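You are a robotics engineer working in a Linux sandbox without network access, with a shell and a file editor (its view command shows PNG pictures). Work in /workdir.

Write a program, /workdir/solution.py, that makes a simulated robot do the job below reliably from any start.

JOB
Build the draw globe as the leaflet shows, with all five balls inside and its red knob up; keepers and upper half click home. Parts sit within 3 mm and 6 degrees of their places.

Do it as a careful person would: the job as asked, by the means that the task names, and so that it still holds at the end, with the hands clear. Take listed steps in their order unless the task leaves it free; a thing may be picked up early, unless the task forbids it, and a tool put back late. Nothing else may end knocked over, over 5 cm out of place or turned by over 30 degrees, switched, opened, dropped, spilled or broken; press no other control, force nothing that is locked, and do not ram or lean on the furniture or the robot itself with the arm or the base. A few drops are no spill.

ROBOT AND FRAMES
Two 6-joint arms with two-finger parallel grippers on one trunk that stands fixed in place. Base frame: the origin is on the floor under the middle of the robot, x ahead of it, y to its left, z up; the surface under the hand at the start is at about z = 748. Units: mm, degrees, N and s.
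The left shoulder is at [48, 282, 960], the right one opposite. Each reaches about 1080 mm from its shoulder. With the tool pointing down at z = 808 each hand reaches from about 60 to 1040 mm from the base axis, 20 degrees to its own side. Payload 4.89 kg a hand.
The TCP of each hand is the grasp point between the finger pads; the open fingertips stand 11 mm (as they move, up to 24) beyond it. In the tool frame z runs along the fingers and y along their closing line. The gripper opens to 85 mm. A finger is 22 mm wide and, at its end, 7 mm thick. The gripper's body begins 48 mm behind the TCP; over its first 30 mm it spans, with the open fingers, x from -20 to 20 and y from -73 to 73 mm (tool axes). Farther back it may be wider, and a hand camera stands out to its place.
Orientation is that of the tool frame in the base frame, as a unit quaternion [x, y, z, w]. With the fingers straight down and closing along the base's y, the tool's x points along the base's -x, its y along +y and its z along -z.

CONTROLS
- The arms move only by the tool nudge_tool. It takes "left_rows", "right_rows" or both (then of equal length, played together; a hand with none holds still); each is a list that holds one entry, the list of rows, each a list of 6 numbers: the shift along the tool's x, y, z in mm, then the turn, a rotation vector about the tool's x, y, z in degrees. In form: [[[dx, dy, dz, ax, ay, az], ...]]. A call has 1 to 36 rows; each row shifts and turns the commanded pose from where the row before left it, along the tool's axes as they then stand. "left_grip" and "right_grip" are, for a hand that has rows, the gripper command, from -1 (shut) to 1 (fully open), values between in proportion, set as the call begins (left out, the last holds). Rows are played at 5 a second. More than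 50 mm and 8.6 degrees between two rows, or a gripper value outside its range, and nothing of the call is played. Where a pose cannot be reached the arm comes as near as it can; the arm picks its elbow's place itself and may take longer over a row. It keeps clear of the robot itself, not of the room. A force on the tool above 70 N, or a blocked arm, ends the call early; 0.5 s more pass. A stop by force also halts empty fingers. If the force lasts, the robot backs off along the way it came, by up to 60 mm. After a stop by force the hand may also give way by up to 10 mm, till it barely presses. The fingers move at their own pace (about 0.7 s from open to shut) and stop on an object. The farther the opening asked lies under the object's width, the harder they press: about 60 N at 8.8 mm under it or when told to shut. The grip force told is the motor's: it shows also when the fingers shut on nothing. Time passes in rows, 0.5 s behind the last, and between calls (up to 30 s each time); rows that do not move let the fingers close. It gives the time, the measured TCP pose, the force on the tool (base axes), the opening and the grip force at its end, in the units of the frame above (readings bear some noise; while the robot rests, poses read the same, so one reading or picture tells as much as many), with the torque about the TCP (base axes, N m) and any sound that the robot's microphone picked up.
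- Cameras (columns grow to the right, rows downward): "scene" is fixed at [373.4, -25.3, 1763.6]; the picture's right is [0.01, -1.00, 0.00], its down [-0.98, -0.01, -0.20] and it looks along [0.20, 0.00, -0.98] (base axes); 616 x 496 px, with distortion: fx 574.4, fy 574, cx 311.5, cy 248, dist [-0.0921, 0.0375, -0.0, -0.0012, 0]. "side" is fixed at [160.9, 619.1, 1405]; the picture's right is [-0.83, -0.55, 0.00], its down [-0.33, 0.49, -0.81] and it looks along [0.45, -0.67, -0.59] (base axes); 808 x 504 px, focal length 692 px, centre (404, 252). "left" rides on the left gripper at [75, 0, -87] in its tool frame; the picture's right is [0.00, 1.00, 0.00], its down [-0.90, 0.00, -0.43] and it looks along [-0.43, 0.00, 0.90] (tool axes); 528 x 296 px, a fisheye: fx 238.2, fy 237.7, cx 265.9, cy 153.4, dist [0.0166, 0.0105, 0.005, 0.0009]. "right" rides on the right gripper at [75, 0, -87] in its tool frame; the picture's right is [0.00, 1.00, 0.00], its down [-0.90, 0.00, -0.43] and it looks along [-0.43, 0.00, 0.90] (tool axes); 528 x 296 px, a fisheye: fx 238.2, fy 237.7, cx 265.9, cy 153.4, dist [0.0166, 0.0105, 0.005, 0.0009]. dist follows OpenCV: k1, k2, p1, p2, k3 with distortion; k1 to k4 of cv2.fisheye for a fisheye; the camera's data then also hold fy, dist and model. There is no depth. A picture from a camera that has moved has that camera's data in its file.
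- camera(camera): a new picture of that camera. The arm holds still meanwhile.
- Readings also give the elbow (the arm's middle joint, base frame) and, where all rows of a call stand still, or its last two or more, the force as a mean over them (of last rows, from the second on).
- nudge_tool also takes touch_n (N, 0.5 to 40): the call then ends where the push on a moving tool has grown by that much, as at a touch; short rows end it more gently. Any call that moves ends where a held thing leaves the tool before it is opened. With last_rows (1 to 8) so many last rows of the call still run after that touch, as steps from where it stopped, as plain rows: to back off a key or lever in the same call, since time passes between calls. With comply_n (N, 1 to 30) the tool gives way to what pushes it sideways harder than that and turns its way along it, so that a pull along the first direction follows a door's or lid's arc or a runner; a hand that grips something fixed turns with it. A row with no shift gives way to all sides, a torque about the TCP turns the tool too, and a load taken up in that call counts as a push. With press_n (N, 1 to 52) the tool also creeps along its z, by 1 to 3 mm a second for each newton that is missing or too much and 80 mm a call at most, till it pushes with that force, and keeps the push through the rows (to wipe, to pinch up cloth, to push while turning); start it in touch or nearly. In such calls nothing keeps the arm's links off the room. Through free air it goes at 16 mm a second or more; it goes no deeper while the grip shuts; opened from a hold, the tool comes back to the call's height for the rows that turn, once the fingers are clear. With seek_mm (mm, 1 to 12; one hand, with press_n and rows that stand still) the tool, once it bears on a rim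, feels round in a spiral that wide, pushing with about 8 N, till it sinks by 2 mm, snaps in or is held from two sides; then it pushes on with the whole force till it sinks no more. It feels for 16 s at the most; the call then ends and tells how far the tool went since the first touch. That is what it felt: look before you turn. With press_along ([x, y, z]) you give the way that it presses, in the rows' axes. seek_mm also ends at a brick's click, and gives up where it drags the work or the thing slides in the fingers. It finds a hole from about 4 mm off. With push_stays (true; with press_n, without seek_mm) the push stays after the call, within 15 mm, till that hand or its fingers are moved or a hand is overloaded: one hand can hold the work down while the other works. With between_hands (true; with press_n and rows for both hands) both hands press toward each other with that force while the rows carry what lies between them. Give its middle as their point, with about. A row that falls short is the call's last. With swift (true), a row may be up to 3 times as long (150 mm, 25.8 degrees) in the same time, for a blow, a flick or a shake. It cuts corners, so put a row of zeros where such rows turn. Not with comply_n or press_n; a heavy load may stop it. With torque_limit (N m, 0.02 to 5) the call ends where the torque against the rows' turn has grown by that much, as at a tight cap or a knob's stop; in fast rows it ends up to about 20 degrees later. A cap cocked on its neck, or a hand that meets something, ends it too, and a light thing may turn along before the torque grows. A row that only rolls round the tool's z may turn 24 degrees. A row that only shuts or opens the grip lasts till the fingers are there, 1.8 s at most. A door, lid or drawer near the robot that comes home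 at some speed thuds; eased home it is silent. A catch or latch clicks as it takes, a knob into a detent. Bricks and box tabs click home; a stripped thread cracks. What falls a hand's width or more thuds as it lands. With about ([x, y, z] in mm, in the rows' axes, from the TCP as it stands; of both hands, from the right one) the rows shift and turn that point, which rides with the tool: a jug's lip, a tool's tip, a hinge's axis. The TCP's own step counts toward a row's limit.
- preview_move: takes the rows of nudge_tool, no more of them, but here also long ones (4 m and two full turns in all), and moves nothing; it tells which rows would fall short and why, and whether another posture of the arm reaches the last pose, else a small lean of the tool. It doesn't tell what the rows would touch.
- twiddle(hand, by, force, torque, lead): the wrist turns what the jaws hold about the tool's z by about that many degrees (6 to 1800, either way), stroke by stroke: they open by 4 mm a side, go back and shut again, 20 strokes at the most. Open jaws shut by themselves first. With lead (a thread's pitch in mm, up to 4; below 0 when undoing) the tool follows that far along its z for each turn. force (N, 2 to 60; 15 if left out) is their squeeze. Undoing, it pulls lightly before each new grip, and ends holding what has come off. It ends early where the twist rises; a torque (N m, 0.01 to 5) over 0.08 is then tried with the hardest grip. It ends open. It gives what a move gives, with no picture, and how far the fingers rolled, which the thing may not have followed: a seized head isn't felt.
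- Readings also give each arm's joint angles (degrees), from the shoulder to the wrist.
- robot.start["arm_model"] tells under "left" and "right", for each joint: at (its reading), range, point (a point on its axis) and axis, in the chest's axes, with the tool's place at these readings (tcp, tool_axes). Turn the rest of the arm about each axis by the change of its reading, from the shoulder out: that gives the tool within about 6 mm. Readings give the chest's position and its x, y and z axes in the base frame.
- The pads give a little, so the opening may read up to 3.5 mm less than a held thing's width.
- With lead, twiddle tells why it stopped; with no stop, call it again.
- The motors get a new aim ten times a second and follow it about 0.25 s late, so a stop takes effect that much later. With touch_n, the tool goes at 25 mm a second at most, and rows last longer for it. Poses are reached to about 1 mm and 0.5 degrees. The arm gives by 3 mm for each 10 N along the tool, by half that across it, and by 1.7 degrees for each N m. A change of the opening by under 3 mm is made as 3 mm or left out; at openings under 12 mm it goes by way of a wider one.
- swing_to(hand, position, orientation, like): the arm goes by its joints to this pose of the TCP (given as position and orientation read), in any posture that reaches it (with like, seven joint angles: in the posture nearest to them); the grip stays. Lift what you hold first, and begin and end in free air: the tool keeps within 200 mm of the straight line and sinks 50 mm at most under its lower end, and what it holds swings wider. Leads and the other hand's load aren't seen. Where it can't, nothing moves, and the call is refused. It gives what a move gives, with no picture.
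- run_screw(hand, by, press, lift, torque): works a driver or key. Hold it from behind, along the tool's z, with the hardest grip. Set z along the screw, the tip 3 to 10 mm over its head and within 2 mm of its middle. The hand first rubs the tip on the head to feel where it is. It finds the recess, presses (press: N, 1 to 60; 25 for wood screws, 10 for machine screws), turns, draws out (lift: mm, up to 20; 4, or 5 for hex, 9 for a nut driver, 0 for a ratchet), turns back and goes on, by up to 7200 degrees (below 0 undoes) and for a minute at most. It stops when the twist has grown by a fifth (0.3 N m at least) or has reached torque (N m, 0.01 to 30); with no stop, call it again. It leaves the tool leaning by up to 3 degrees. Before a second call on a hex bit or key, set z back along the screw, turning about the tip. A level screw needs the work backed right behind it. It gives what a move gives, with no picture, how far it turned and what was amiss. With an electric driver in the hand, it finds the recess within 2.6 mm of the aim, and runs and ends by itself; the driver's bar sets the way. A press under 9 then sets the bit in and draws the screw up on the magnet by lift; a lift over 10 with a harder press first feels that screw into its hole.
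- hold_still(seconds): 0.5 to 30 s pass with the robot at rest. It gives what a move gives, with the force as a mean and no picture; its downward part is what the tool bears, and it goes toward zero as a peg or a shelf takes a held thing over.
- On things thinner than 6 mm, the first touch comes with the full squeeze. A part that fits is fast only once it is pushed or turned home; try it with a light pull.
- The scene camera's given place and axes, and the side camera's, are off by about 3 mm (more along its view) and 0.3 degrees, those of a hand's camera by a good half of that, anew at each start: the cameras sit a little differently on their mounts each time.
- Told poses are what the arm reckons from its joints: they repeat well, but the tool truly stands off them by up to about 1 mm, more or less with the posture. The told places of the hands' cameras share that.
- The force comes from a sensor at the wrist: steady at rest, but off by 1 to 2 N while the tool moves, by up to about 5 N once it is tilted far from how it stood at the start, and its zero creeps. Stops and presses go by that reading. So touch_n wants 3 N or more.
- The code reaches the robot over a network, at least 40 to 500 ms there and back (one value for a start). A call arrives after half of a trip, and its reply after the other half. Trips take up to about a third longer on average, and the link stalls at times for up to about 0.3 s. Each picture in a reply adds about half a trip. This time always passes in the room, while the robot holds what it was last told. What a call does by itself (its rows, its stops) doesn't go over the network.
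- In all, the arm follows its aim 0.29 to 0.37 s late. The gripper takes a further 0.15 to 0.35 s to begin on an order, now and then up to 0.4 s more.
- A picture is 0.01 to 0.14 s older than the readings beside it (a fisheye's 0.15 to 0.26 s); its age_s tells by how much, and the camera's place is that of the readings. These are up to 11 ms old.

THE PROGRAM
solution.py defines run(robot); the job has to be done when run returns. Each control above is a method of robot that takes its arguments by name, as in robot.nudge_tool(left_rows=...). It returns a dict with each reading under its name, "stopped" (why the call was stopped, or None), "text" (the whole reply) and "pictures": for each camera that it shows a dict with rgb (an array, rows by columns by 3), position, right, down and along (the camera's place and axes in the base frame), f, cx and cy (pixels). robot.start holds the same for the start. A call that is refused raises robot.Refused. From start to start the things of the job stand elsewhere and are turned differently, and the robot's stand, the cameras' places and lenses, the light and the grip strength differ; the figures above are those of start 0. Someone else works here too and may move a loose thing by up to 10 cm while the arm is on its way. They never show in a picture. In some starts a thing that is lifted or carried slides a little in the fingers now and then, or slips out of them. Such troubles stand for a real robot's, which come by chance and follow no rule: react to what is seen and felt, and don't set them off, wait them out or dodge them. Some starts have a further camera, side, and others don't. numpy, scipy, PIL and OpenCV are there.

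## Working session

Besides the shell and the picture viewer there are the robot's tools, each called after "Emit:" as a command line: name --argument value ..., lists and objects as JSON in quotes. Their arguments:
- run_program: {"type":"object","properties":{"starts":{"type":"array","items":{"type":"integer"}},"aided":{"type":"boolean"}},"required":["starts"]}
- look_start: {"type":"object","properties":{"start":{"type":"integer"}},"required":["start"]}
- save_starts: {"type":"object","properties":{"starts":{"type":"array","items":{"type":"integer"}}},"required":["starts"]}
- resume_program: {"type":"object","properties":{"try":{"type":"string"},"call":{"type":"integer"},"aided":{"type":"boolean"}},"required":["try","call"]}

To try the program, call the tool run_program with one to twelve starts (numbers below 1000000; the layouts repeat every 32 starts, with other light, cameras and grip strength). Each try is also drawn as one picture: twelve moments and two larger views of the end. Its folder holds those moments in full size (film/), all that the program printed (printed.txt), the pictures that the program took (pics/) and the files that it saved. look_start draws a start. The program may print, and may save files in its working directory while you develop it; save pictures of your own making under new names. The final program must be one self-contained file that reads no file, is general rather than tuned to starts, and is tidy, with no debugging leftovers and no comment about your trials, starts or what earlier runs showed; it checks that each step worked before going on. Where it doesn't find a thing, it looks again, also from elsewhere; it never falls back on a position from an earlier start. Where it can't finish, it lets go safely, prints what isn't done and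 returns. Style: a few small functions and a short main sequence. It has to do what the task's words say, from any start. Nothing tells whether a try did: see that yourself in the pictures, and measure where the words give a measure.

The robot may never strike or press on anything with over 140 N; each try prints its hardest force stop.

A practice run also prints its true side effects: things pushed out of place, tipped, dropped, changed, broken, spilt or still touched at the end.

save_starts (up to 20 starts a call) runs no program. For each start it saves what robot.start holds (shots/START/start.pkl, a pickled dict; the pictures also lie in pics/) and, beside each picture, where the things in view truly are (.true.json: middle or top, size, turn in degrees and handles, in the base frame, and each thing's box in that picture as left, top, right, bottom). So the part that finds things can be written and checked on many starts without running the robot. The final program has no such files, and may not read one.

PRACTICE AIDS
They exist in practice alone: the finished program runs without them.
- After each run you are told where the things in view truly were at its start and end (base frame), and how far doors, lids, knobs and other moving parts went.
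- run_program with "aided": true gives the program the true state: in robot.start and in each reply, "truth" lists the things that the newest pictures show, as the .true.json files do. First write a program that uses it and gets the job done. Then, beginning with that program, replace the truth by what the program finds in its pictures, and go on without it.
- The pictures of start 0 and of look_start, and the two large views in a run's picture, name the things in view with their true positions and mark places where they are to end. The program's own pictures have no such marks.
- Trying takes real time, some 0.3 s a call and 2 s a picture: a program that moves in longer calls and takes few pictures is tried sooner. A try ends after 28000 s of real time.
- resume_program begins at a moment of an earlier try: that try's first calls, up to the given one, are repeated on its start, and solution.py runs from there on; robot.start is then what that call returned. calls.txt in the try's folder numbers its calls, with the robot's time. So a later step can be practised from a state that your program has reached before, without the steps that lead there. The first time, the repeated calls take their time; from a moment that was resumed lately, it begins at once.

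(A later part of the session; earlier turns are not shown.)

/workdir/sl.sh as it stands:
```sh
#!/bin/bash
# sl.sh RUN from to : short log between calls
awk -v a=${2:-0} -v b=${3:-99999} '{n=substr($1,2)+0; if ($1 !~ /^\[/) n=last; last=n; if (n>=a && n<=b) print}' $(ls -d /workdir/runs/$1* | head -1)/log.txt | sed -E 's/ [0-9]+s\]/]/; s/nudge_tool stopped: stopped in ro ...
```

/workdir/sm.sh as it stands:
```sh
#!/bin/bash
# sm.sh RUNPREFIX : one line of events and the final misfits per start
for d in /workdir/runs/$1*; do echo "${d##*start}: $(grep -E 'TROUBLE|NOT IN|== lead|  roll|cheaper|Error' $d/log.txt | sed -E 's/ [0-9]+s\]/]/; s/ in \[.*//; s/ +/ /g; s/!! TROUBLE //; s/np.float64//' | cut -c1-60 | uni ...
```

Emit:
run_program --starts '[1017,1021,1034,131,142,1032,150,153,156]' --aided true

```text
start 1017: the program ran to its end; ended at 2982 s after 1231 calls; force stops 0; side effects: globe ball4 on the floor; picture: runs/038_start1017/film.png
truly, at the start (base frame, mm): draw globe base middle [691.0, -28.0, 752.0], turned -91.0 degrees; forked upright middle [619.0, 133.0, 807.0], turned -81.0 degrees; forked upright middle [614.0, 226.0, 807.0], turned 152.0 degrees; lower globe half middle [755.0, 188.0, 779.0], turned -90.0 degrees; number ball middle [636.0, -173.0, 755.0], turned 116.0 degrees; number ball middle [592.0, -197.0, 755.0], turned 66.0 degrees; number ball middle [493.0, -143.0, 747.0], turned -24.0 degrees; number ball middle [573.0, 122.0, 755.0], turned -128.0 degrees; number ball middle [747.0, -350.0, 747.0], turned -10.0 degrees; hand wheel middle [571.0, -97.0, 761.0], turned 121.0 degrees; axle keeper middle [598.0, 45.0, 748.0], turned 105.0 degrees; axle keeper middle [531.0, 243.0, 756.0], turned 174.0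 degrees; upper globe half middle [760.0, -245.0, 785.0], turned -90.0 degrees; thumb nut middle [560.0, -430.0, 756.0], turned -90.0 degrees; drip catcher middle [630.0, -430.0, 761.0], turned -90.0 degrees; batter funnel middle [755.0, -465.0, 800.0], turned -90.0 degrees
truly, at the end (base frame, mm): draw globe base middle [691.0, -30.0, 752.0], turned -93.0 degrees; forked upright middle [688.0, -103.0, 805.0], turned 88.0 degrees; forked upright middle [694.0, 43.0, 805.0], turned 87.0 degrees; lower globe half middle [691.0, -30.0, 825.0], turned -93.0 degrees; number ball middle [691.0, -43.0, 813.0], turned 18.0 degrees; number ball middle [699.0, -20.0, 813.0], turned 104.0 degrees; number ball middle [685.0, -26.0, 813.0], turned -36.0 degrees; number ball middle [394.0, 177.0, 7.0], turned -125.0 degrees; number ball middle [703.0, -34.0, 813.0], turned 149.0 degrees; hand wheel middle [687.0, -121.0, 850.0], turned -92.0 degrees; axle keeper middle [688.0, -103.0, 867.0], turned 87.0 degrees; axle keeper middle [694.0, 43.0, 867.0], turned 87.0 degrees; upper globe half middle [760.0, -245.0, 785.0], turned -90.0 degrees; thumb nut middle [560.0, -505.0, 756.0], turned -90.0 degrees; folded blue t-shirt middle [656.0, 458.0, 791.0], turned -90.0 degrees; thumb nut middle [560.0, -430.0, 756.0], turned -90.0 degrees
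keeper: it is not where it was
keeper: it slipped out of the fingers
Not done: ball not fitted (1); upper half not fitted (1)

start 1021: the program ran to its end; ended at 1168 s after 505 calls; force stops 0; side effects: none; picture: runs/038_start1021/film.png
truly, at the start (base frame, mm): draw globe base middle [723.0, 35.0, 752.0], turned 8.0 degrees; forked upright middle [588.0, 122.0, 799.0], turned 106.0 degrees; forked upright middle [539.0, 354.0, 799.0], turned -113.0 degrees; lower globe half middle [755.0, 238.0, 779.0], turned -90.0 degrees; number ball middle [514.0, -51.0, 747.0], turned -49.0 degrees; number ball middle [491.0, 82.0, 747.0], turned 179.0 degrees; number ball middle [547.0, -36.0, 747.0], turned 70.0 degrees; number ball middle [532.0, -285.0, 747.0], turned 149.0 degrees; number ball middle [807.0, -56.0, 747.0], turned 92.0 degrees; hand wheel middle [515.0, 153.0, 761.0], turned 19.0 degrees; axle keeper middle [501.0, 205.0, 748.0], turned 85.0 degrees; axle keeper middle [693.0, 365.0, 748.0], turned -87.0 degrees; upper globe half middle [715.0, -177.0, 785.0], turned -75.0 degrees; thumb nut middle [560.0, -380.0, 756.0], turned -90.0 degrees; drip catcher middle [630.0, -380.0, 761.0], turned -90.0 degrees; batter funnel middle [755.0, -415.0, 800.0], turned -90.0 degrees
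truly, at the end (base frame, mm): draw globe base middle [723.0, 35.0, 752.0], turned 8.0 degrees; forked upright middle [795.0, 45.0, 805.0], turned 8.0 degrees; forked upright middle [651.0, 24.0, 805.0], turned -172.0 degrees; lower globe half middle [722.0, 35.0, 825.0], turned -172.0 degrees; number ball middle [718.0, 22.0, 813.0], turned -32.0 degrees; number ball middle [719.0, 46.0, 813.0], turned 153.0 degrees; number ball middle [733.0, 27.0, 813.0], turned 98.0 degrees; number ball middle [733.0, 42.0, 813.0], turned -41.0 degrees; number ball middle [709.0, 34.0, 813.0], turned 142.0 degrees; hand wheel middle [812.0, 48.0, 850.0], turned 8.0 degrees; axle keeper middle [795.0, 45.0, 867.0], turned -171.0 degrees; axle keeper middle [651.0, 24.0, 867.0], turned -171.0 degrees; upper globe half middle [722.0, 34.0, 888.0], turned -16.0 degrees; folded blue t-shirt middle [656.0, 508.0, 791.0], turned -90.0 degrees; bridge bar middle [560.0, -625.0, 754.0], turned -90.0 degrees; thumb nut middle [560.0, -455.0, 756.0], turned -90.0 degrees
The draw globe is built.

start 1034: the program ran to its end; ended at 1209 s after 495 calls; force stops 0; side effects: none; picture: runs/038_start1034/film.png
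truly, at the start (base frame, mm): draw globe base middle [708.0, -41.0, 752.0], turned 2.0 degrees; forked upright middle [594.0, 81.0, 807.0], turned -8.0 degrees; forked upright middle [570.0, 12.0, 799.0], turned -169.0 degrees; lower globe half middle [755.0, 138.0, 779.0], turned -90.0 degrees; number ball middle [847.0, -325.0, 747.0], turned 176.0 degrees; number ball middle [517.0, -332.0, 747.0], turned 140.0 degrees; number ball middle [532.0, -198.0, 755.0], turned 159.0 degrees; number ball middle [509.0, -239.0, 747.0], turned 63.0 degrees; number ball middle [618.0, -138.0, 747.0], turned 12.0 degrees; hand wheel middle [558.0, -143.0, 761.0], turned -19.0 degrees; axle keeper middle [519.0, 5.0, 748.0], turned 55.0 degrees; axle keeper middle [589.0, 245.0, 748.0], turned 41.0 degrees; upper globe half middle [728.0, -205.0, 785.0], turned -164.0 degrees; drip catcher middle [630.0, -480.0, 761.0], turned -90.0 degrees; thumb nut middle [560.0, -480.0, 756.0], turned -90.0 degrees; batter funnel middle [755.0, -515.0, 800.0], turned -90.0 degrees
truly, at the end (base frame, mm): draw globe base middle [709.0, -41.0, 752.0], turned 2.0 degrees; forked upright middle [782.0, -38.0, 805.0], turned 2.0 degrees; forked upright middle [636.0, -45.0, 805.0], turned -178.0 degrees; lower globe half middle [709.0, -40.0, 825.0], turned 3.0 degrees; number ball middle [722.0, -44.0, 813.0], turned -61.0 degrees; number ball middle [709.0, -53.0, 812.0], turned 171.0 degrees; number ball middle [716.0, -28.0, 814.0], turned -158.0 degrees; number ball middle [697.0, -45.0, 813.0], turned 89.0 degrees; number ball middle [709.0, -40.0, 820.0], turned 49.0 degrees; hand wheel middle [800.0, -38.0, 850.0], turned 3.0 degrees; axle keeper middle [636.0, -45.0, 867.0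], turned -178.0 degrees; axle keeper middle [782.0, -38.0, 867.0], turned -177.0 degrees; upper globe half middle [710.0, -44.0, 887.0], turned -179.0 degrees; thumb nut middle [560.0, -555.0, 756.0], turned -90.0 degrees; thumb nut middle [560.0, -480.0, 756.0], turned -90.0 degrees; folded blue t-shirt middle [656.0, 408.0, 791.0], turned -90.0 degrees
The draw globe is built.

start 131: the program ran to its end; ended at 1136 s after 464 calls; force stops 0; side effects: none; picture: runs/038_start131/film.png
truly, at the start (base frame, mm): draw globe base middle [707.0, 14.0, 752.0], turned -8.0 degrees; forked upright middle [666.0, 366.0, 799.0], turned -96.0 degrees; forked upright middle [555.0, -38.0, 799.0], turned -163.0 degrees; lower globe half middle [755.0, 238.0, 779.0], turned -90.0 degrees; number ball middle [691.0, -273.0, 747.0], turned -33.0 degrees; number ball middle [597.0, -11.0, 747.0], turned -174.0 degrees; number ball middle [616.0, -207.0, 763.0], turned 179.0 degrees; number ball middle [521.0, 128.0, 747.0], turned 127.0 degrees; number ball middle [563.0, -219.0, 755.0], turned -9.0 degrees; hand wheel middle [503.0, -134.0, 761.0], turned -165.0 degrees; axle keeper middle [569.0, 362.0, 748.0], turned 70.0 degrees; axle keeper middle [507.0, 78.0, 748.0], turned -107.0 degrees; upper globe half middle [711.0, -187.0, 785.0], turned 176.0 degrees; batter funnel middle [755.0, -415.0, 800.0], turned -90.0 degrees; drip catcher middle [630.0, -380.0, 761.0], turned -90.0 degrees; thumb nut middle [560.0, -380.0, 756.0], turned -90.0 degrees
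truly, at the end (base frame, mm): draw globe base middle [707.0, 14.0, 752.0], turned -8.0 degrees; forked upright middle [635.0, 24.0, 805.0], turned 172.0 degrees; forked upright middle [779.0, 4.0, 805.0], turned 172.0 degrees; lower globe half middle [707.0, 15.0, 825.0], turned 172.0 degrees; number ball middle [700.0, 4.0, 813.0], turned 121.0 degrees; number ball middle [694.0, 18.0, 813.0], turned 102.0 degrees; number ball middle [707.0, 26.0, 813.0], turned 119.0 degrees; number ball middle [720.0, 18.0, 813.0], turned 106.0 degrees; number ball middle [715.0, 4.0, 813.0], turned 45.0 degrees; hand wheel middle [796.0, 2.0, 850.0], turned 173.0 degrees; axle keeper middle [635.0, 24.0, 867.0], turned 172.0 degrees; axle keeper middle [779.0, 4.0, 867.0], turned 173.0 degrees; upper globe half middle [707.0, 14.0, 888.0], turned -148.0 degrees; folded blue t-shirt middle [656.0, 508.0, 791.0], turned -90.0 degrees; bridge bar middle [560.0, -625.0, 754.0], turned -90.0 degrees; thumb nut middle [560.0, -455.0, 756.0], turned -90.0 degrees
upright: it slipped out of the fingers
The draw globe is built.

start 142: the program ran to its end; ended at 1156 s after 480 calls; force stops 0; side effects: none; picture: runs/038_start142/film.png
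truly, at the start (base frame, mm): draw globe base middle [715.0, -24.0, 752.0], turned 95.0 degrees; forked upright middle [781.0, -371.0, 778.0], turned -91.0 degrees; forked upright middle [832.0, -258.0, 807.0], turned 150.0 degrees; lower globe half middle [645.0, -238.0, 779.0], turned 90.0 degrees; number ball middle [558.0, 244.0, 747.0], turned -56.0 degrees; number ball middle [772.0, 125.0, 755.0], turned 77.0 degrees; number ball middle [674.0, 114.0, 755.0], turned 56.0 degrees; number ball middle [863.0, 257.0, 755.0], turned 172.0 degrees; number ball middle [907.0, 185.0, 747.0], turned -79.0 degrees; hand wheel middle [868.0, -134.0, 761.0], turned -162.0 degrees; axle keeper middle [741.0, -363.0, 748.0], turned 92.0 degrees; axle keeper middle [855.0, 52.0, 748.0], turned -96.0 degrees; upper globe half middle [640.0, 195.0, 785.0], turned 90.0 degrees; draw globe leaflet middle [459.0, -30.0, 873.0], turned 90.0 degrees; batter funnel middle [645.0, 415.0, 800.0], turned 90.0 degrees; folded blue t-shirt middle [744.0, -508.0, 791.0], turned 90.0 degrees
truly, at the end (base frame, mm): draw globe base middle [715.0, -23.0, 752.0], turned 95.0 degrees; forked upright middle [709.0, 49.0, 805.0], turned 95.0 degrees; forked upright middle [722.0, -96.0, 805.0], turned 95.0 degrees; lower globe half middle [716.0, -24.0, 825.0], turned 95.0 degrees; number ball middle [716.0, -26.0, 813.0], turned -132.0 degrees; number ball middle [712.0, -11.0, 813.0], turned 0.0 degrees; number ball middle [731.0, -30.0, 815.0], turned -44.0 degrees; number ball middle [727.0, -16.0, 813.0], turned 138.0 degrees; number ball middle [702.0, -24.0, 813.0], turned 146.0 degrees; hand wheel middle [708.0, 69.0, 850.0], turned -85.0 degrees; axle keeper middle [722.0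, -96.0, 867.0], turned -84.0 degrees; axle keeper middle [709.0, 49.0, 867.0], turned 94.0 degrees; upper globe half middle [716.0, -23.0, 888.0], turned 0.0 degrees; batter dispenser leaflet middle [459.0, 625.0, 873.0], turned 90.0 degrees; batter funnel middle [645.0, 415.0, 800.0], turned 90.0 degrees; square post middle [620.0, 795.0, 829.0], turned 90.0 degrees
The draw globe is built.

start 1032: the program ran to its end; ended at 1050 s after 422 calls; force stops 0; side effects: none; picture: runs/038_start1032/film.png
truly, at the start (base frame, mm): draw globe base middle [690.0, 30.0, 752.0], turned -90.0 degrees; forked upright middle [654.0, 187.0, 807.0], turned 34.0 degrees; forked upright middle [594.0, 105.0, 799.0], turned 130.0 degrees; lower globe half middle [755.0, 238.0, 779.0], turned -90.0 degrees; number ball middle [588.0, -62.0, 747.0], turned -112.0 degrees; number ball middle [539.0, 113.0, 747.0], turned 35.0 degrees; number ball middle [497.0, -295.0, 747.0], turned 155.0 degrees; number ball middle [806.0, -16.0, 747.0], turned 38.0 degrees; number ball middle [506.0, -252.0, 747.0], turned 122.0 degrees; hand wheel middle [803.0, -49.0, 761.0], turned 87.0 degrees; axle keeper middle [507.0, -36.0, 748.0], turned 47.0 degrees; axle keeper middle [556.0, -73.0, 750.0], turned 62.0 degrees; upper globe half middle [720.0, -210.0, 785.0], turned 129.0 degrees; thumb nut middle [560.0, -380.0, 756.0], turned -90.0 degrees; drip catcher middle [630.0, -380.0, 761.0], turned -90.0 degrees; folded blue t-shirt middle [656.0, 508.0, 791.0], turned -90.0 degrees
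truly, at the end (base frame, mm): draw globe base middle [690.0, 31.0, 752.0], turned -90.0 degrees; forked upright middle [690.0, 104.0, 805.0], turned 90.0 degrees; forked upright middle [691.0, -42.0, 805.0], turned 90.0 degrees; lower globe half middle [691.0, 32.0, 825.0], turned -90.0 degrees; number ball middle [687.0, 44.0, 813.0], turned 151.0 degrees; number ball middle [678.0, 32.0, 813.0], turned -52.0 degrees; number ball middle [692.0, 26.0, 813.0], turned 101.0 degrees; number ball middle [705.0, 33.0, 813.0], turned 138.0 degrees; hand wheel middle [691.0, -60.0, 850.0], turned 90.0 degrees; axle keeper middle [691.0, -42.0, 867.0], turned -90.0 degrees; axle keeper middle [690.0, 104.0, 867.0], turned 90.0 degrees; upper globe half middle [689.0, 32.0, 887.0], turned 160.0 degrees; folded blue t-shirt middle [656.0, 508.0, 791.0], turned -90.0 degrees; bridge bar middle [560.0, -625.0, 754.0], turned -90.0 degrees; thumb nut middle [560.0, -455.0, 756.0], turned -90.0 degrees; folded blue t-shirt middle [658.0, 515.0, 771.0], turned -89.0 degrees
The draw globe is built.

start 150: the program ran to its end; ended at 939 s after 398 calls; force stops 0; side effects: none; picture: runs/038_start150/film.png
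truly, at the start (base frame, mm): draw globe base middle [690.0, 80.0, 752.0], turned -90.0 degrees; forked upright middle [562.0, 408.0, 799.0], turned 40.0 degrees; forked upright middle [604.0, 161.0, 799.0], turned 55.0 degrees; lower globe half middle [755.0, 288.0, 779.0], turned -90.0 degrees; number ball middle [528.0, 23.0, 747.0], turned -72.0 degrees; number ball middle [667.0, -91.0, 755.0], turned 97.0 degrees; number ball middle [514.0, -143.0, 747.0], turned -163.0 degrees; number ball middle [794.0, 70.0, 747.0], turned -144.0 degrees; number ball middle [621.0, -75.0, 755.0], turned 144.0 degrees; hand wheel middle [526.0, -22.0, 761.0], turned -15.0 degrees; axle keeper middle [521.0, 184.0, 748.0], turned -17.0 degrees; axle keeper middle [591.0, 244.0, 756.0], turned -152.0 degrees; upper globe half middle [760.0, -145.0, 785.0], turned -90.0 degrees; folded blue t-shirt middle [656.0, 558.0, 791.0], turned -90.0 degrees; thumb nut middle [560.0, -330.0, 756.0], turned -90.0 degrees; folded blue t-shirt middle [658.0, 565.0, 771.0], turned -89.0 degrees
truly, at the end (base frame, mm): draw globe base middle [690.0, 80.0, 752.0], turned -90.0 degrees; forked upright middle [690.0, 153.0, 805.0], turned 90.0 degrees; forked upright middle [690.0, 7.0, 805.0], turned 90.0 degrees; lower globe half middle [691.0, 80.0, 825.0], turned -90.0 degrees; number ball middle [686.0, 80.0, 813.0], turned 99.0 degrees; number ball middle [694.0, 93.0, 813.0], turned -55.0 degrees; number ball middle [694.0, 68.0, 813.0], turned -57.0 degrees; number ball middle [704.0, 80.0, 813.0], turned -113.0 degrees; number ball middle [672.0, 80.0, 817.0], turned 74.0 degrees; hand wheel middle [691.0, -10.0, 850.0], turned 90.0 degrees; axle keeper middle [690.0, 7.0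, 867.0], turned -89.0 degrees; axle keeper middle [690.0, 153.0, 867.0], turned 89.0 degrees; upper globe half middle [690.0, 80.0, 888.0], turned -18.0 degrees; folded blue t-shirt middle [656.0, 558.0, 791.0], turned -90.0 degrees; bridge bar middle [560.0, -575.0, 754.0], turned -90.0 degrees; folded blue t-shirt middle [658.0, 565.0, 771.0], turned -89.0 degrees
The draw globe is built.

start 153: the program ran to its end; ended at 1005 s after 422 calls; force stops 0; side effects: none; picture: runs/038_start153/film.png
truly, at the start (base frame, mm): draw globe base middle [691.0, -28.0, 752.0], turned -91.0 degrees; forked upright middle [619.0, 133.0, 807.0], turned -81.0 degrees; forked upright middle [614.0, 226.0, 807.0], turned 152.0 degrees; lower globe half middle [755.0, 188.0, 779.0], turned -90.0 degrees; number ball middle [636.0, -173.0, 755.0], turned 116.0 degrees; number ball middle [592.0, -197.0, 755.0], turned 66.0 degrees; number ball middle [493.0, -143.0, 747.0], turned -24.0 degrees; number ball middle [573.0, 122.0, 755.0], turned -128.0 degrees; number ball middle [747.0, -350.0, 747.0], turned -10.0 degrees; hand wheel middle [571.0, -97.0, 761.0], turned 121.0 degrees; axle keeper middle [598.0, 45.0, 748.0], turned 105.0 degrees; axle keeper middle [531.0, 243.0, 756.0], turned 174.0 degrees; upper globe half middle [760.0, -245.0, 785.0], turned -90.0 degrees; thumb nut middle [560.0, -430.0, 756.0], turned -90.0 degrees; drip catcher middle [630.0, -430.0, 761.0], turned -90.0 degrees; batter funnel middle [755.0, -465.0, 800.0], turned -90.0 degrees
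truly, at the end (base frame, mm): draw globe base middle [689.0, -28.0, 752.0], turned -91.0 degrees; forked upright middle [688.0, -101.0, 805.0], turned -91.0 degrees; forked upright middle [692.0, 45.0, 805.0], turned 88.0 degrees; lower globe half middle [690.0, -28.0, 825.0], turned -91.0 degrees; number ball middle [688.0, -42.0, 813.0], turned 14.0 degrees; number ball middle [685.0, -16.0, 813.0], turned -13.0 degrees; number ball middle [702.0, -35.0, 813.0], turned -18.0 degrees; number ball middle [700.0, -20.0, 813.0], turned 3.0 degrees; number ball middle [679.0, -30.0, 813.0], turned -132.0 degrees; hand wheel middle [688.0, -120.0, 850.0], turned -91.0 degrees; axle keeper middle [688.0, -101.0, 867.0], turned -90.0 degrees; axle keeper middle [692.0, 45.0, 867.0], turned 89.0 degrees; upper globe half middle [690.0, -28.0, 888.0], turned -79.0 degrees; thumb nut middle [560.0, -505.0, 756.0], turned -90.0 degrees; folded blue t-shirt middle [656.0, 458.0, 791.0], turned -90.0 degrees; bridge bar middle [560.0, -675.0, 754.0], turned -90.0 degrees
The draw globe is built.

start 156: the program ran to its end; ended at 1224 s after 491 calls; force stops 0; side effects: none; picture: runs/038_start156/film.png
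truly, at the start (base frame, mm): draw globe base middle [690.0, 80.0, 752.0], turned -90.0 degrees; forked upright middle [660.0, 408.0, 799.0], turned -37.0 degrees; forked upright middle [555.0, 8.0, 799.0], turned 7.0 degrees; lower globe half middle [755.0, 288.0, 779.0], turned -90.0 degrees; number ball middle [770.0, 150.0, 747.0], turned -61.0 degrees; number ball middle [579.0, -269.0, 747.0], turned 18.0 degrees; number ball middle [550.0, -70.0, 755.0], turned -169.0 degrees; number ball middle [595.0, 137.0, 747.0], turned 130.0 degrees; number ball middle [608.0, 22.0, 747.0], turned -128.0 degrees; hand wheel middle [794.0, 29.0, 761.0], turned -76.0 degrees; axle keeper middle [589.0, 192.0, 753.0], turned -73.0 degrees; axle keeper middle [513.0, 352.0, 748.0], turned -8.0 degrees; upper globe half middle [721.0, -133.0, 785.0], turned -69.0 degrees; thumb nut middle [560.0, -330.0, 756.0], turned -90.0 degrees; drip catcher middle [630.0, -330.0, 761.0], turned -90.0 degrees; thumb nut middle [560.0, -405.0, 756.0], turned -90.0 degrees
truly, at the end (base frame, mm): draw globe base middle [690.0, 80.0, 752.0], turned -90.0 degrees; forked upright middle [690.0, 153.0, 805.0], turned -90.0 degrees; forked upright middle [690.0, 7.0, 805.0], turned 90.0 degrees; lower globe half middle [691.0, 81.0, 825.0], turned -90.0 degrees; number ball middle [686.0, 68.0, 813.0], turned 173.0 degrees; number ball middle [687.0, 93.0, 813.0], turned -55.0 degrees; number ball middle [691.0, 81.0, 820.0], turned -166.0 degrees; number ball middle [705.0, 78.0, 813.0], turned 84.0 degrees; number ball middle [678.0, 81.0, 812.0], turned 57.0 degrees; hand wheel middle [691.0, -11.0, 850.0], turned -90.0 degrees; axle keeper middle [690.0, 153.0, 867.0], turned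 90.0 degrees; axle keeper middle [690.0, 7.0, 867.0], turned -90.0 degrees; upper globe half middle [689.0, 81.0, 887.0], turned -50.0 degrees; folded blue t-shirt middle [656.0, 558.0, 791.0], turned -90.0 degrees; bridge bar middle [560.0, -575.0, 754.0], turned -90.0 degrees; folded blue t-shirt middle [658.0, 565.0, 771.0], turned -89.0 degrees
making room: the fingers met something
The draw globe is built.
```

```bash
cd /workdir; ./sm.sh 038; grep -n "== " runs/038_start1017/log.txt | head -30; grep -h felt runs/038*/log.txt
```

```text
1017: [100] it is not where it was;[295] NOT IN;[385] it is not where it was;[497] cheaper 22.0 10.4;[529] it slipped out of the fingers;[610] == lead squeezed True;[791] it is not where it was;  real 2772s cpu 622s rss 453
1021: [124] cheaper 18.1 8.1;[178] cheaper 22.0 9.9;[304] == lead squeezed True;[486] == lead upper half [-1.4 -0.2 -0.0 -0.3 0.0 -0.0];  real 1271s cpu 185s rss 408
1032: [152] cheaper 22.0 9.6;[240] == lead squeezed True;  real 1171s cpu 183s rss 414
1034: [209] cheaper 22.0 7.3;[303] == lead squeezed True;[478] == lead upper half [-1.3 0.1 0.0 0.2 0.0 -0.0];  real 1340s cpu 228s rss 440
131: [92] it slipped out of the fingers;[269] == lead squeezed True;[445] == lead upper half [-2.0 0.0 0.0 -0.5 -0.0 0.0];  real 1215s cpu 177s rss 811
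142: [213] cheaper 17.9 5.9;[304] == lead squeezed True;  real 1316s cpu 221s rss 437
150: [217] == lead squeezed True;  real 1153s cpu 151s rss 411
153: [151] cheaper 22.0 10.5;[243] == lead squeezed True;  real 1198s cpu 169s rss 410
156: [57] the fingers met something;[202] cheaper 11.5 5.8;[286] == lead squeezed True;[444] it is not where it was;[472] == lead upper half [-0.6 -0.6 -0.0 -2.2 -0.0 -0.0];  real 1346s cpu 213s rss 817
3:[42 69s] == upright (real 315s cpu 64s)
8:[100 248s] == upright (real 520s cpu 128s)
21:[126 323s] == upright (real 590s cpu 137s)
27:[178 458s] == upright (real 744s cpu 196s)
29:[224 557s] == upright (real 862s cpu 241s)
32:[276 715s] == upright (real 1005s cpu 290s)
54:[320 873s] == lower half (real 1170s cpu 307s)
65:[344 937s] == keeper (real 1235s cpu 322s)
81:[377 1017s] == keeper (real 1300s cpu 328s)
84:[385 1041s] == keeper (real 1320s cpu 336s)
89:[439 1186s] == keeper (real 1443s cpu 374s)
92:[491 1316s] == keeper (real 1544s cpu 401s)
100:[512 1366s] == keeper (real 1577s cpu 405s)
107:[531 1410s] == keeper (real 1605s cpu 408s)
121:[565 1502s] == hand wheel (real 1676s cpu 419s)
139:[610 1618s] == lead squeezed True
140:[610 1618s] == ball (real 1768s cpu 433s)
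147:[631 1678s] == ball (real 1815s cpu 442s)
154:[651 1719s] == ball (real 1843s cpu 444s)
161:[671 1760s] == ball (real 1873s cpu 447s)
168:[691 1800s] == ball (real 1901s cpu 449s)
170:[737 1885s] == ball (real 1964s cpu 460s)
174:[791 2012s] == ball (real 2051s cpu 476s)
176:[839 2121s] == ball (real 2131s cpu 491s)
178:[887 2226s] == ball (real 2209s cpu 509s)
182:[941 2347s] == ball (real 2301s cpu 528s)
184:[989 2456s] == ball (real 2381s cpu 543s)
186:[1037 2560s] == ball (real 2458s cpu 559s)
188:[1085 2663s] == ball (real 2537s cpu 574s)
190:[1133 2768s] == ball (real 2616s cpu 590s)
[585 1562s]     felt -0.44 err[ 0.1 -1.9 25.6] tilt 90/0 yaw -93/-93.0
[279 649s]     felt -0.82 err[ 0.9  0.6 25.6] tilt 90/1 yaw -171/9.0
[215 568s]     felt -0.44 err[-2.7 -0.4 25.9] tilt 90/0 yaw 90/90.0
[276 694s]     felt -0.84 err[-0.8 -1.6 25.9] tilt 90/1 yaw -178/2.0
[244 615s]     felt -0.66 err[-0.0  1.3 25.6] tilt 90/1 yaw 173/173.0
[279 702s]     felt -0.66 err[ 0.7  1.2 25.8] tilt 90/1 yaw 95/-85.0
[190 466s]     felt -0.64 err[ 2.1 -0.5 25.9] tilt 0/0 yaw -90/90.0
[218 548s]     felt -0.41 err[-1.0 -0.9 25.7] tilt 90/1 yaw 88/-91.0
[261 664s]     felt -0.77 err[ 0.5 -1.7 26.0] tilt 90/1 yaw 90/-89.0
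```

```bash
cd /workdir; ./sl.sh 038_start1034 | tail -32
```

```text
[371] like relocate ball 0.93 err[-0.3 -1.7 0.5] tilt 0/0 yaw -0/159.0
[371] pick right cost 0.2 tilt 0/0 w 15 at [-159.4 -128.2 15.5] up [-0.0 0.0 1.0]
[374] there True ball edge 0.38 err[-0.2 -1.7 0.5] tilt 0/0 yaw -0/159.0
[379] held gap 14.8
[381] sighted 0.59 [-0.3 0.2 0.0] err[0.0 -1.6 0.7] tilt 1/1 yaw 30/-171.0
[383] short -2.5 F [-0.1 -0.5 0.3]
[385] == ball (real 1116s cpu 190s)
[391] like relocate ball 0.89 err[-0.7 -0.4 0.5] tilt 0/31 yaw -0/12.0
[391] pick right cost 0.2 tilt 0/0 w 15 at [-74.1 -66.3 7.5] up [-0.0 0.0 1.0]
[394] there True ball edge 0.40 err[-0.6 -0.6 0.5] tilt 0/31 yaw -0/12.0
[399] held gap 14.8
[401] sighted 0.57 [-0.2 0.2 0.0] err[-0.3 -1.6 0.2] tilt 1/32 yaw -0/12.0
[403] short -2.5 F [-0.7 -0.2 0.3]
[405] == ball (real 1149s cpu 193s)
[451] stock bas[16 29 0] upr[-56 26 6] low[17 29 110] upr[89 32 6] han[107 33 110] kee[-56 26 130] kee[90 32 130] bal[17 29 104] bal[17 29 104] bal[17 29 104] bal[17 29 1
[451] == upper half (real 1234s cpu 211s)
[459] like relocate upper half 1.16 err[-0.8 -1.8 -0.5] tilt 0/0 yaw -133/-164.0
[459] pick right cost 0.8 tilt 0/0 w 24 at [36.2 -134.1 8.0] up [-0.0 0.0 1.0]
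[462] there True upper half edge 0.59 err[-0.8 -2.0 -0.5] tilt 0/0 yaw -133/-164.0
[467] held gap 23.7
[469] sighted 0.53 [-0.0 -0.1 0.0] err[-0.1 -2.4 -1.5] tilt 1/1 yaw -147/-179.0
[471] touch
[471] short 0.9 F [0.2 -0.1 1.3]
[472] | heard: snap
[472] press 25 moved [0.1 0.7 -1.6] clicked True
[478] like follow_base base 1.11 err[-0.4 -2.4 -0.0] tilt 0/0 yaw 2/2.0
[478] globe upr[0.2 0.1] low[1.6 0.1] upr[-0.2 -0.2] han[0.5 -0.2] kee[0.3 0.3] kee[0.7 -0.5] upp[1.3 -0.0] base moved [0.3 0.2 0.0]
[478] == lead upper half [-1.3 0.1 0.0 0.2 0.0 -0.0]
[481] sighted 0.56 [-0.1 -0.3 0.0] 
[493] like follow_base base 1.11 err[-0.4 -2.5 -0.0] tilt 0/0 yaw 3/2.0
[493] globe upr[0.0 0.3] low[0.9 0.2] upr[-0.2 -0.0] han[-0.2 -0.3] kee[0.0 0.4] kee[0.5 -0.0] upp[0.6 -0.9] base moved [-0.1 -0.1 0.0]
[495] END real 1340s cpu 228s rss 440
```

```bash
cd /workdir; W=200 ./sl.sh 038_start1017 0 330 | cut -c1-200; echo ......;  W=200 ./sl.sh 038_start1017 370 440; echo ......; W=260 ./sl.sh 038_start1017 608 800
```

```text
[42] calib [-0.7 2.4 3.0 -0.2 0.3 0.1 -1.6 -2.0 -0.0] [0.3 -0.8 -1.5 -0.1 0.1 -0.0 0.0 -1.2 -0.1] err[0.2 -2.9 0.0] tilt 0/0 yaw -91/-91.0
[42] stock bas[2 -8 0] upp[70 -225 8] low[66 208 64] han[-119 -77 22] kee[-90 61 8] kee[-155 262 16] bal[-53 -154 15] bal[-97 -177 15] bal[57 -330 7] bal[-197 -123 8] bal[-117 141 15]
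[42] == upright (real 315s cpu 64s)
[88] stock bas[2 -8 0] upp[70 -225 8] low[66 208 64] upr[-75 246 8] upr[-117 450 104] han[-118 -77 22] kee[-90 61 8] kee[-155 262 16] bal[-54 -154 15] bal[-98 -177 15] bal[-196 -123 8] bal[57 -330 7] 
[94] like relocate upright 0.75 err[0.3 -1.9 -0.1] tilt 0/1 yaw 152/152.0
[100] like relocate upright 0.07 err[-15.2 224.9 -10.3] tilt 145/1 yaw 167/152.0
[100] !! TROUBLE it is not where it was in ['g', 'fit_one', 'search', 'inspect']
[100] == upright (real 520s cpu 128s)
[107] like relocate upright 0.77 err[0.3 -2.1 -0.1] tilt 0/1 yaw 152/152.0
[107] pick left cost 0.0 tilt 0/0 w 14 at [-74.8 246.6 8.0] up [-0.0 -0.0 1.0]
[110] there True upright edge 0.41 err[0.3 -2.1 -0.1] tilt 0/1 yaw 152/152.0
[115] held gap 14.0
[116] | heard: thud, thud
[117] sighted 0.59 [-0.3 0.1 0.0] err[0.1 -1.7 -0.1] tilt 0/1 yaw 89/89.0
[119] touch
[119] short 0.5 F [-0.2 1.1 0.3]
[120] press 10 moved [0.3 0.0 -0.1] clicked False
[126] like follow_base base 1.36 err[-0.7 -3.0 0.0] tilt 0/0 yaw -92/-92.0
[126] globe upr[-0.2 -0.0] base moved [0.1 0.1 -0.2]
[126] like confirm upright 1.02 err[-0.8 -1.8 0.1] tilt 0/0 yaw -92/89.0
[126] == upright (real 590s cpu 137s)
[172] stock bas[2 -8 0] upr[4 65 6] upp[70 -225 8] low[66 208 64] upr[-103 124 16] han[-119 -77 21] kee[-155 262 16] kee[-126 51 18] bal[-53 -154 15] bal[-98 -178 15] bal[-196 -123 8] bal[57 -330 7] b
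[178] like inspect keeper 0.13 err[-21.5 -8.7 10.1] tilt 106/90 yaw -69/109.0
[178] like relocate keeper 0.12 err[-22.0 -7.3 10.5] tilt 108/90 yaw -69/109.0
[178] like relocate upright 0.44 err[10.0 -18.6 -6.4] tilt 86/84 yaw 5/107.0
[178] !! TROUBLE it is not where it was in ['g', 'fit_one', 'search', 'inspect']
[178] == upright (real 744s cpu 196s)
[224] stock bas[2 -8 0] upr[4 65 6] upp[70 -225 8] low[66 208 64] han[-119 -77 22] kee[-155 262 16] bal[-54 -154 15] bal[-98 -177 15] bal[57 -330 7] bal[-197 -123 8] bal[-90 -185 15]
[224] == upright (real 862s cpu 241s)
[270] stock bas[2 -8 0] upr[4 65 6] upp[70 -225 8] low[66 208 64] upr[-119 7 15] han[-118 -77 22] kee[-156 262 16] kee[-134 -479 35] bal[-54 -154 15] bal[-98 -178 15] bal[-197 -123 8] bal[57 -330 7]
[276] like relocate upright 0.39 err[-8.8 -15.9 16.0] tilt 68/84 yaw -177/107.0
[276] == upright (real 1005s cpu 290s)
[282] like relocate upright 1.00 err[0.5 -2.3 0.2] tilt 84/84 yaw -86/107.0
[282] pick left cost 4.2 tilt 54/30 w 34 at [-112.0 137.1 15.0] up [-1.0 0.0 0.1]
[285] there True upright edge 0.52 err[0.3 -2.0 0.2] tilt 84/84 yaw -86/107.0
[290] held gap 34.1
[292] sighted 0.52 [0.7 0.4 0.0] err[-0.3 -4.0 0.2] tilt 0/3 yaw -91/89.0
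[294] touch
[294] short 18.5 F [0.1 -0.1 1.9]
[295] press 10 moved [-2.5 -0.3 -0.5] clicked False
[295] NOT IN
[300] like follow_base base 0.41 err[-0.7 -1.9 0.0] tilt 0/0 yaw -92/-92.0
[304] like follow_base base 0.37 err[-1.0 -1.6 0.0] tilt 0/0 yaw -92/-92.0
[308] like follow_base base 0.42 err[-0.7 -1.9 0.0] tilt 0/0 yaw -92/-92.0
[308] globe upr[0.1 0.2] base moved [-0.0 0.0 0.0]
[310] sighted 0.65 [0.1 0.7 0.0] err[-0.2 -1.6 0.9] tilt 0/0 yaw -92/88.0
[312] touch
[312] short 17.9 F [0.2 1.1 0.1]
[313] press 10 moved [-2.8 -1.4 -16.3] clicked False
[314] press 10 moved [-0.2 0.8 -0.1] clicked False
[320] like follow_base base 1.48 err[-0.2 -2.4 0.0] tilt 0/0 yaw -92/-92.0
[320] globe upr[-0.1 -0.2] upr[0.2 -0.2] base moved [1.4 -1.5 -0.9]
[320] like confirm upright 1.05 err[-0.5 -2.5 0.1] tilt 0/0 yaw -92/89.0
[320] == lower half (real 1170s cpu 307s)
[326] like relocate lower half 1.29 err[-0.2 -2.4 0.4] tilt 0/0 yaw 90/-90.0
[326] pick left cost 0.0 tilt 0/0 w 8.0 at [65.6 208.1 64.0] up [0.0 -0.0 1.0]
[329] there True lower half edge 0.67 err[-0.2 -2.3 0.4] tilt 0/0 yaw 90/-90.0
......
[370] press 30 moved [0.4 -0.4 -0.5] clicked False
[371] | heard: snap
[371] press 42 moved [-0.1 0.2 -1.1] clicked True
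[377] like follow_base base 1.41 err[-0.7 -2.4 0.0] tilt 0/0 yaw -92/-93.0
[377] globe upr[0.5 0.2] low[0.6 0.1] upr[0.1 -0.2] kee[-0.1 0.4] base moved [-0.1 0.5 0.0]
[377] == keeper (real 1300s cpu 328s)
[385] like relocate keeper 0.22 err[-29.9 -538.7 24.5] tilt 78/90 yaw -79/107.0
[385] !! TROUBLE it is not where it was in ['g', 'fit_one', 'fetch', 'inspect']
[385] == keeper (real 1320s cpu 336s)
[431] stock bas[1 -10 0] upr[4 63 6] low[1 -10 110] upr[-3 -83 6] kee[4 63 130] upp[70 -225 8] han[-120 -81 22] kee[123 -437 25] bal[-54 -153 15] bal[-98 -177 15] bal[-197 -123 8] bal[57 -330 7] bal[-
[431] like relocate keeper 0.27 err[-26.0 -537.8 17.9] tilt 77/90 yaw -75/107.0
[439] like relocate keeper 0.00 err[114.3 -505.4 -102.3] tilt 44/0 yaw 93/87.0
[439] !! TROUBLE it is not where it was in ['g', 'fit_one', 'search', 'inspect']
[439] == keeper (real 1443s cpu 374s)
......
[610] like follow_base base 1.36 err[-0.5 -2.7 0.0] tilt 0/0 yaw -93/-93.0
[610] globe upr[0.9 0.0] low[-0.2 0.2] upr[0.4 0.3] kee[-0.4 0.1] han[-0.7 0.1] kee[1.6 0.4] base moved [-0.1 -0.0 -0.0]
[610] like confirm hand wheel 1.38 err[-0.4 -2.8 0.0] tilt 0/0 yaw -92/-92.0
[610] == lead squeezed True
[610] == ball (real 1768s cpu 433s)
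[616] like relocate ball 0.85 err[-0.1 -2.7 0.5] tilt 0/0 yaw 0/-10.0
[616] pick right cost 5.5 tilt 30/30 w 15 at [57.2 -330.1 7.5] up [0.0 -0.0 1.0]
[619] there True ball edge 0.55 err[-0.2 -2.7 0.5] tilt 0/0 yaw 0/-10.0
[624] held gap 14.8
[627] sighted 0.68 [0.2 -0.1 0.0] err[-0.3 -3.0 0.2] tilt 0/0 yaw -150/-160.0
[629] short -2.5 F [-1.4 -0.1 -1.1]
[631] == ball (real 1815s cpu 442s)
[637] like relocate ball 0.99 err[-0.2 -2.8 0.5] tilt 0/0 yaw 0/66.0
[637] pick right cost 0.2 tilt 0/0 w 15 at [-97.7 -177.1 15.5] up [0.0 -0.0 1.0]
[640] there True ball edge 0.41 err[-0.1 -2.7 0.5] tilt 0/0 yaw 0/66.0
[645] held gap 14.8
[647] sighted 0.55 [0.2 0.3 0.0] err[-0.0 -2.8 -0.4] tilt 0/1 yaw -30/36.0
[649] short -2.5 F [-0.8 0.3 -0.4]
[651] == ball (real 1843s cpu 444s)
[657] like relocate ball 0.95 err[-0.0 -3.2 0.5] tilt 0/0 yaw 0/116.0
[657] pick right cost 0.2 tilt 0/0 w 15 at [-53.5 -153.6 15.5] up [0.0 -0.0 1.0]
[660] there True ball edge 0.43 err[-0.0 -3.1 0.5] tilt 0/0 yaw 0/116.0
[665] held gap 14.8
[667] sighted 0.58 [0.0 -0.0 0.0] err[0.4 -2.6 0.1] tilt 0/0 yaw -60/56.0
[669] short -2.5 F [-1.3 0.2 -0.2]
[671] == ball (real 1873s cpu 447s)
[677] like relocate ball 0.89 err[-0.1 -3.0 0.5] tilt 0/0 yaw 0/-24.0
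[677] pick right cost 0.2 tilt 0/0 w 15 at [-196.6 -123.2 7.5] up [0.0 -0.0 1.0]
[680] there True ball edge 0.34 err[-0.1 -2.9 0.5] tilt 0/0 yaw 0/-24.0
[685] held gap 14.8
[687] sighted 0.56 [0.2 0.2 0.0] err[0.0 -2.8 0.1] tilt 0/0 yaw -0/-25.0
[689] short -2.5 F [-0.5 0.1 -0.2]
[691] == ball (real 1901s cpu 449s)
[737] stock bas[1 -10 0] upr[4 62 6] low[1 -10 110] upr[-2 -83 6] kee[5 63 130] han[-3 -100 110] kee[-2 -85 130] bal[1 -10 104] bal[1 -10 104] bal[1 -10 104] bal[1 -10 104] upp[70 -225 8]
[737] == ball (real 1964s cpu 460s)
[783] stock bas[1 -10 0] upr[4 62 6] low[1 -10 110] upr[-2 -83 6] kee[5 63 130] han[-3 -100 110] kee[-2 -85 130] bal[1 -10 104] bal[1 -10 104] bal[1 -10 104] bal[1 -10 104] upp[70 -225 8] bal[-11 -61 124]
[791] like relocate ball 0.07 err[-8.2 -40.7 51.2] tilt 0/74 yaw 0/18.0
[791] !! TROUBLE it is not where it was in ['g', 'fit_one', 'search', 'inspect']
[791] == ball (real 2051s cpu 476s)
```

```bash
cd /workdir; cat tr.py; python tr.py 038_start1034 476 478 481 491 493
```

```text
"""tr.py RUN call... : logged truth in the base's frame"""
import pickle,sys,glob,numpy as np
np.set_printoptions(precision=1,suppress=True,linewidth=200)
f=sorted(glob.glob(f'/workdir/runs/{sys.argv[1]}*'))[0]; C=sorted(int(x.split('/v')[-1][:-4]) for x in glob.glob(f+'/st/v*.pkl'))
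B=None
for n in C:
    T=pickle.load(open(f'{f}/st/v{n}.pkl','rb'))[5]
    B=([t for t in T if t['name']=='draw globe base'] or [B])[0]
    if str(n) not in sys.argv[2:] and not(n==C[-1] and len(sys.argv)==2): continue
    a=np.radians(B['yaw']); R=np.array([[np.cos(a),np.sin(a),0],[-np.sin(a),np.cos(a),0],[0,0,1]]); o=np.array([*B['centre'][:2],740])
    print(n,'base',B['centre'],B['yaw'],*[f"{t['name'].split()[-1 if 'half' not in t['name'] else 0][:3]}{R@(t['centre']-o)}t{t.get('tilt')}" for t in T if t is not B and np.hypot(*(t['centre']-o)[:2])<110])
476 base [709.0, -41.0, 752.0] 2.0 upr[73.1  0.5 65. ]t0 upr[-73.1  -1.4  65. ]t0 low[ 1. -0. 85.]t0 bal[13.8 -5.5 73. ]t25 bal[  0.5 -14.   73. ]t59 bal[ 8.4 10.7 73. ]t83 bal[-11.2  -5.6  73. ]t46 bal[ 1. -0. 80.]t32 whe[ 92.   -0.2 110. ]t0 kee[-73.1  -1.4 127. ]t0 kee[ 73.1   0.5 127. ]t0 upp[  1.  -0. 148.]t0
478 base [709.0, -41.0, 752.0] 2.0 upr[73.1  0.5 65. ]t0 upr[-73.1  -1.4  65. ]t0 low[ 1. -0. 85.]t0 bal[13.8 -5.5 73. ]t25 bal[  0.5 -14.   73. ]t59 bal[ 8.4 10.7 73. ]t83 bal[-11.2  -5.6  73. ]t46 bal[ 1. -0. 80.]t32 whe[ 92.   -0.2 110. ]t0 kee[-73.1  -1.4 127. ]t0 kee[ 73.1   0.5 127. ]t0 upp[  1.  -0. 148.]t0
481 base [709.0, -41.0, 752.0] 2.0 upr[73.1  0.5 65. ]t0 upr[-73.1  -1.4  65. ]t0 low[ 1. -0. 85.]t0 bal[13.8 -5.5 73. ]t25 bal[  0.5 -14.   73. ]t59 bal[ 8.4 10.7 73. ]t83 bal[-11.2  -5.6  73. ]t46 bal[ 1. -0. 80.]t32 whe[ 92.   -0.2 110. ]t0 kee[-73.1  -1.4 127. ]t0 kee[ 73.1   0.5 127. ]t0 upp[  1.  -0. 148.]t0
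491 base [709.0, -41.0, 752.0] 2.0 upr[73.1  0.5 65. ]t0 upr[-73.1  -1.4  65. ]t0 low[ 0.  1. 85.]t4 bal[12.9 -3.5 73. ]t28 bal[ -0.4 -12.   72. ]t62 bal[ 7.4 12.7 74. ]t80 bal[-12.1  -3.6  73. ]t47 bal[ 0.  1. 80.]t30 whe[ 91.   -0.2 110. ]t4 kee[-73.1  -1.4 127. ]t0 kee[ 73.1   0.5 127. ]t0 upp[  0.9  -3.  147. ]t4
493 base [709.0, -41.0, 752.0] 2.0 upr[73.1  0.5 65. ]t0 upr[-73.1  -1.4  65. ]t0 low[ 0.  1. 85.]t4 bal[12.9 -3.5 73. ]t28 bal[ -0.4 -12.   72. ]t62 bal[ 7.4 12.7 74. ]t80 bal[-12.1  -3.6  73. ]t47 bal[ 0.  1. 80.]t30 whe[ 91.   -0.2 110. ]t4 kee[-73.1  -1.4 127. ]t0 kee[ 73.1   0.5 127. ]t0 upp[  0.9  -3.  147. ]t4
```

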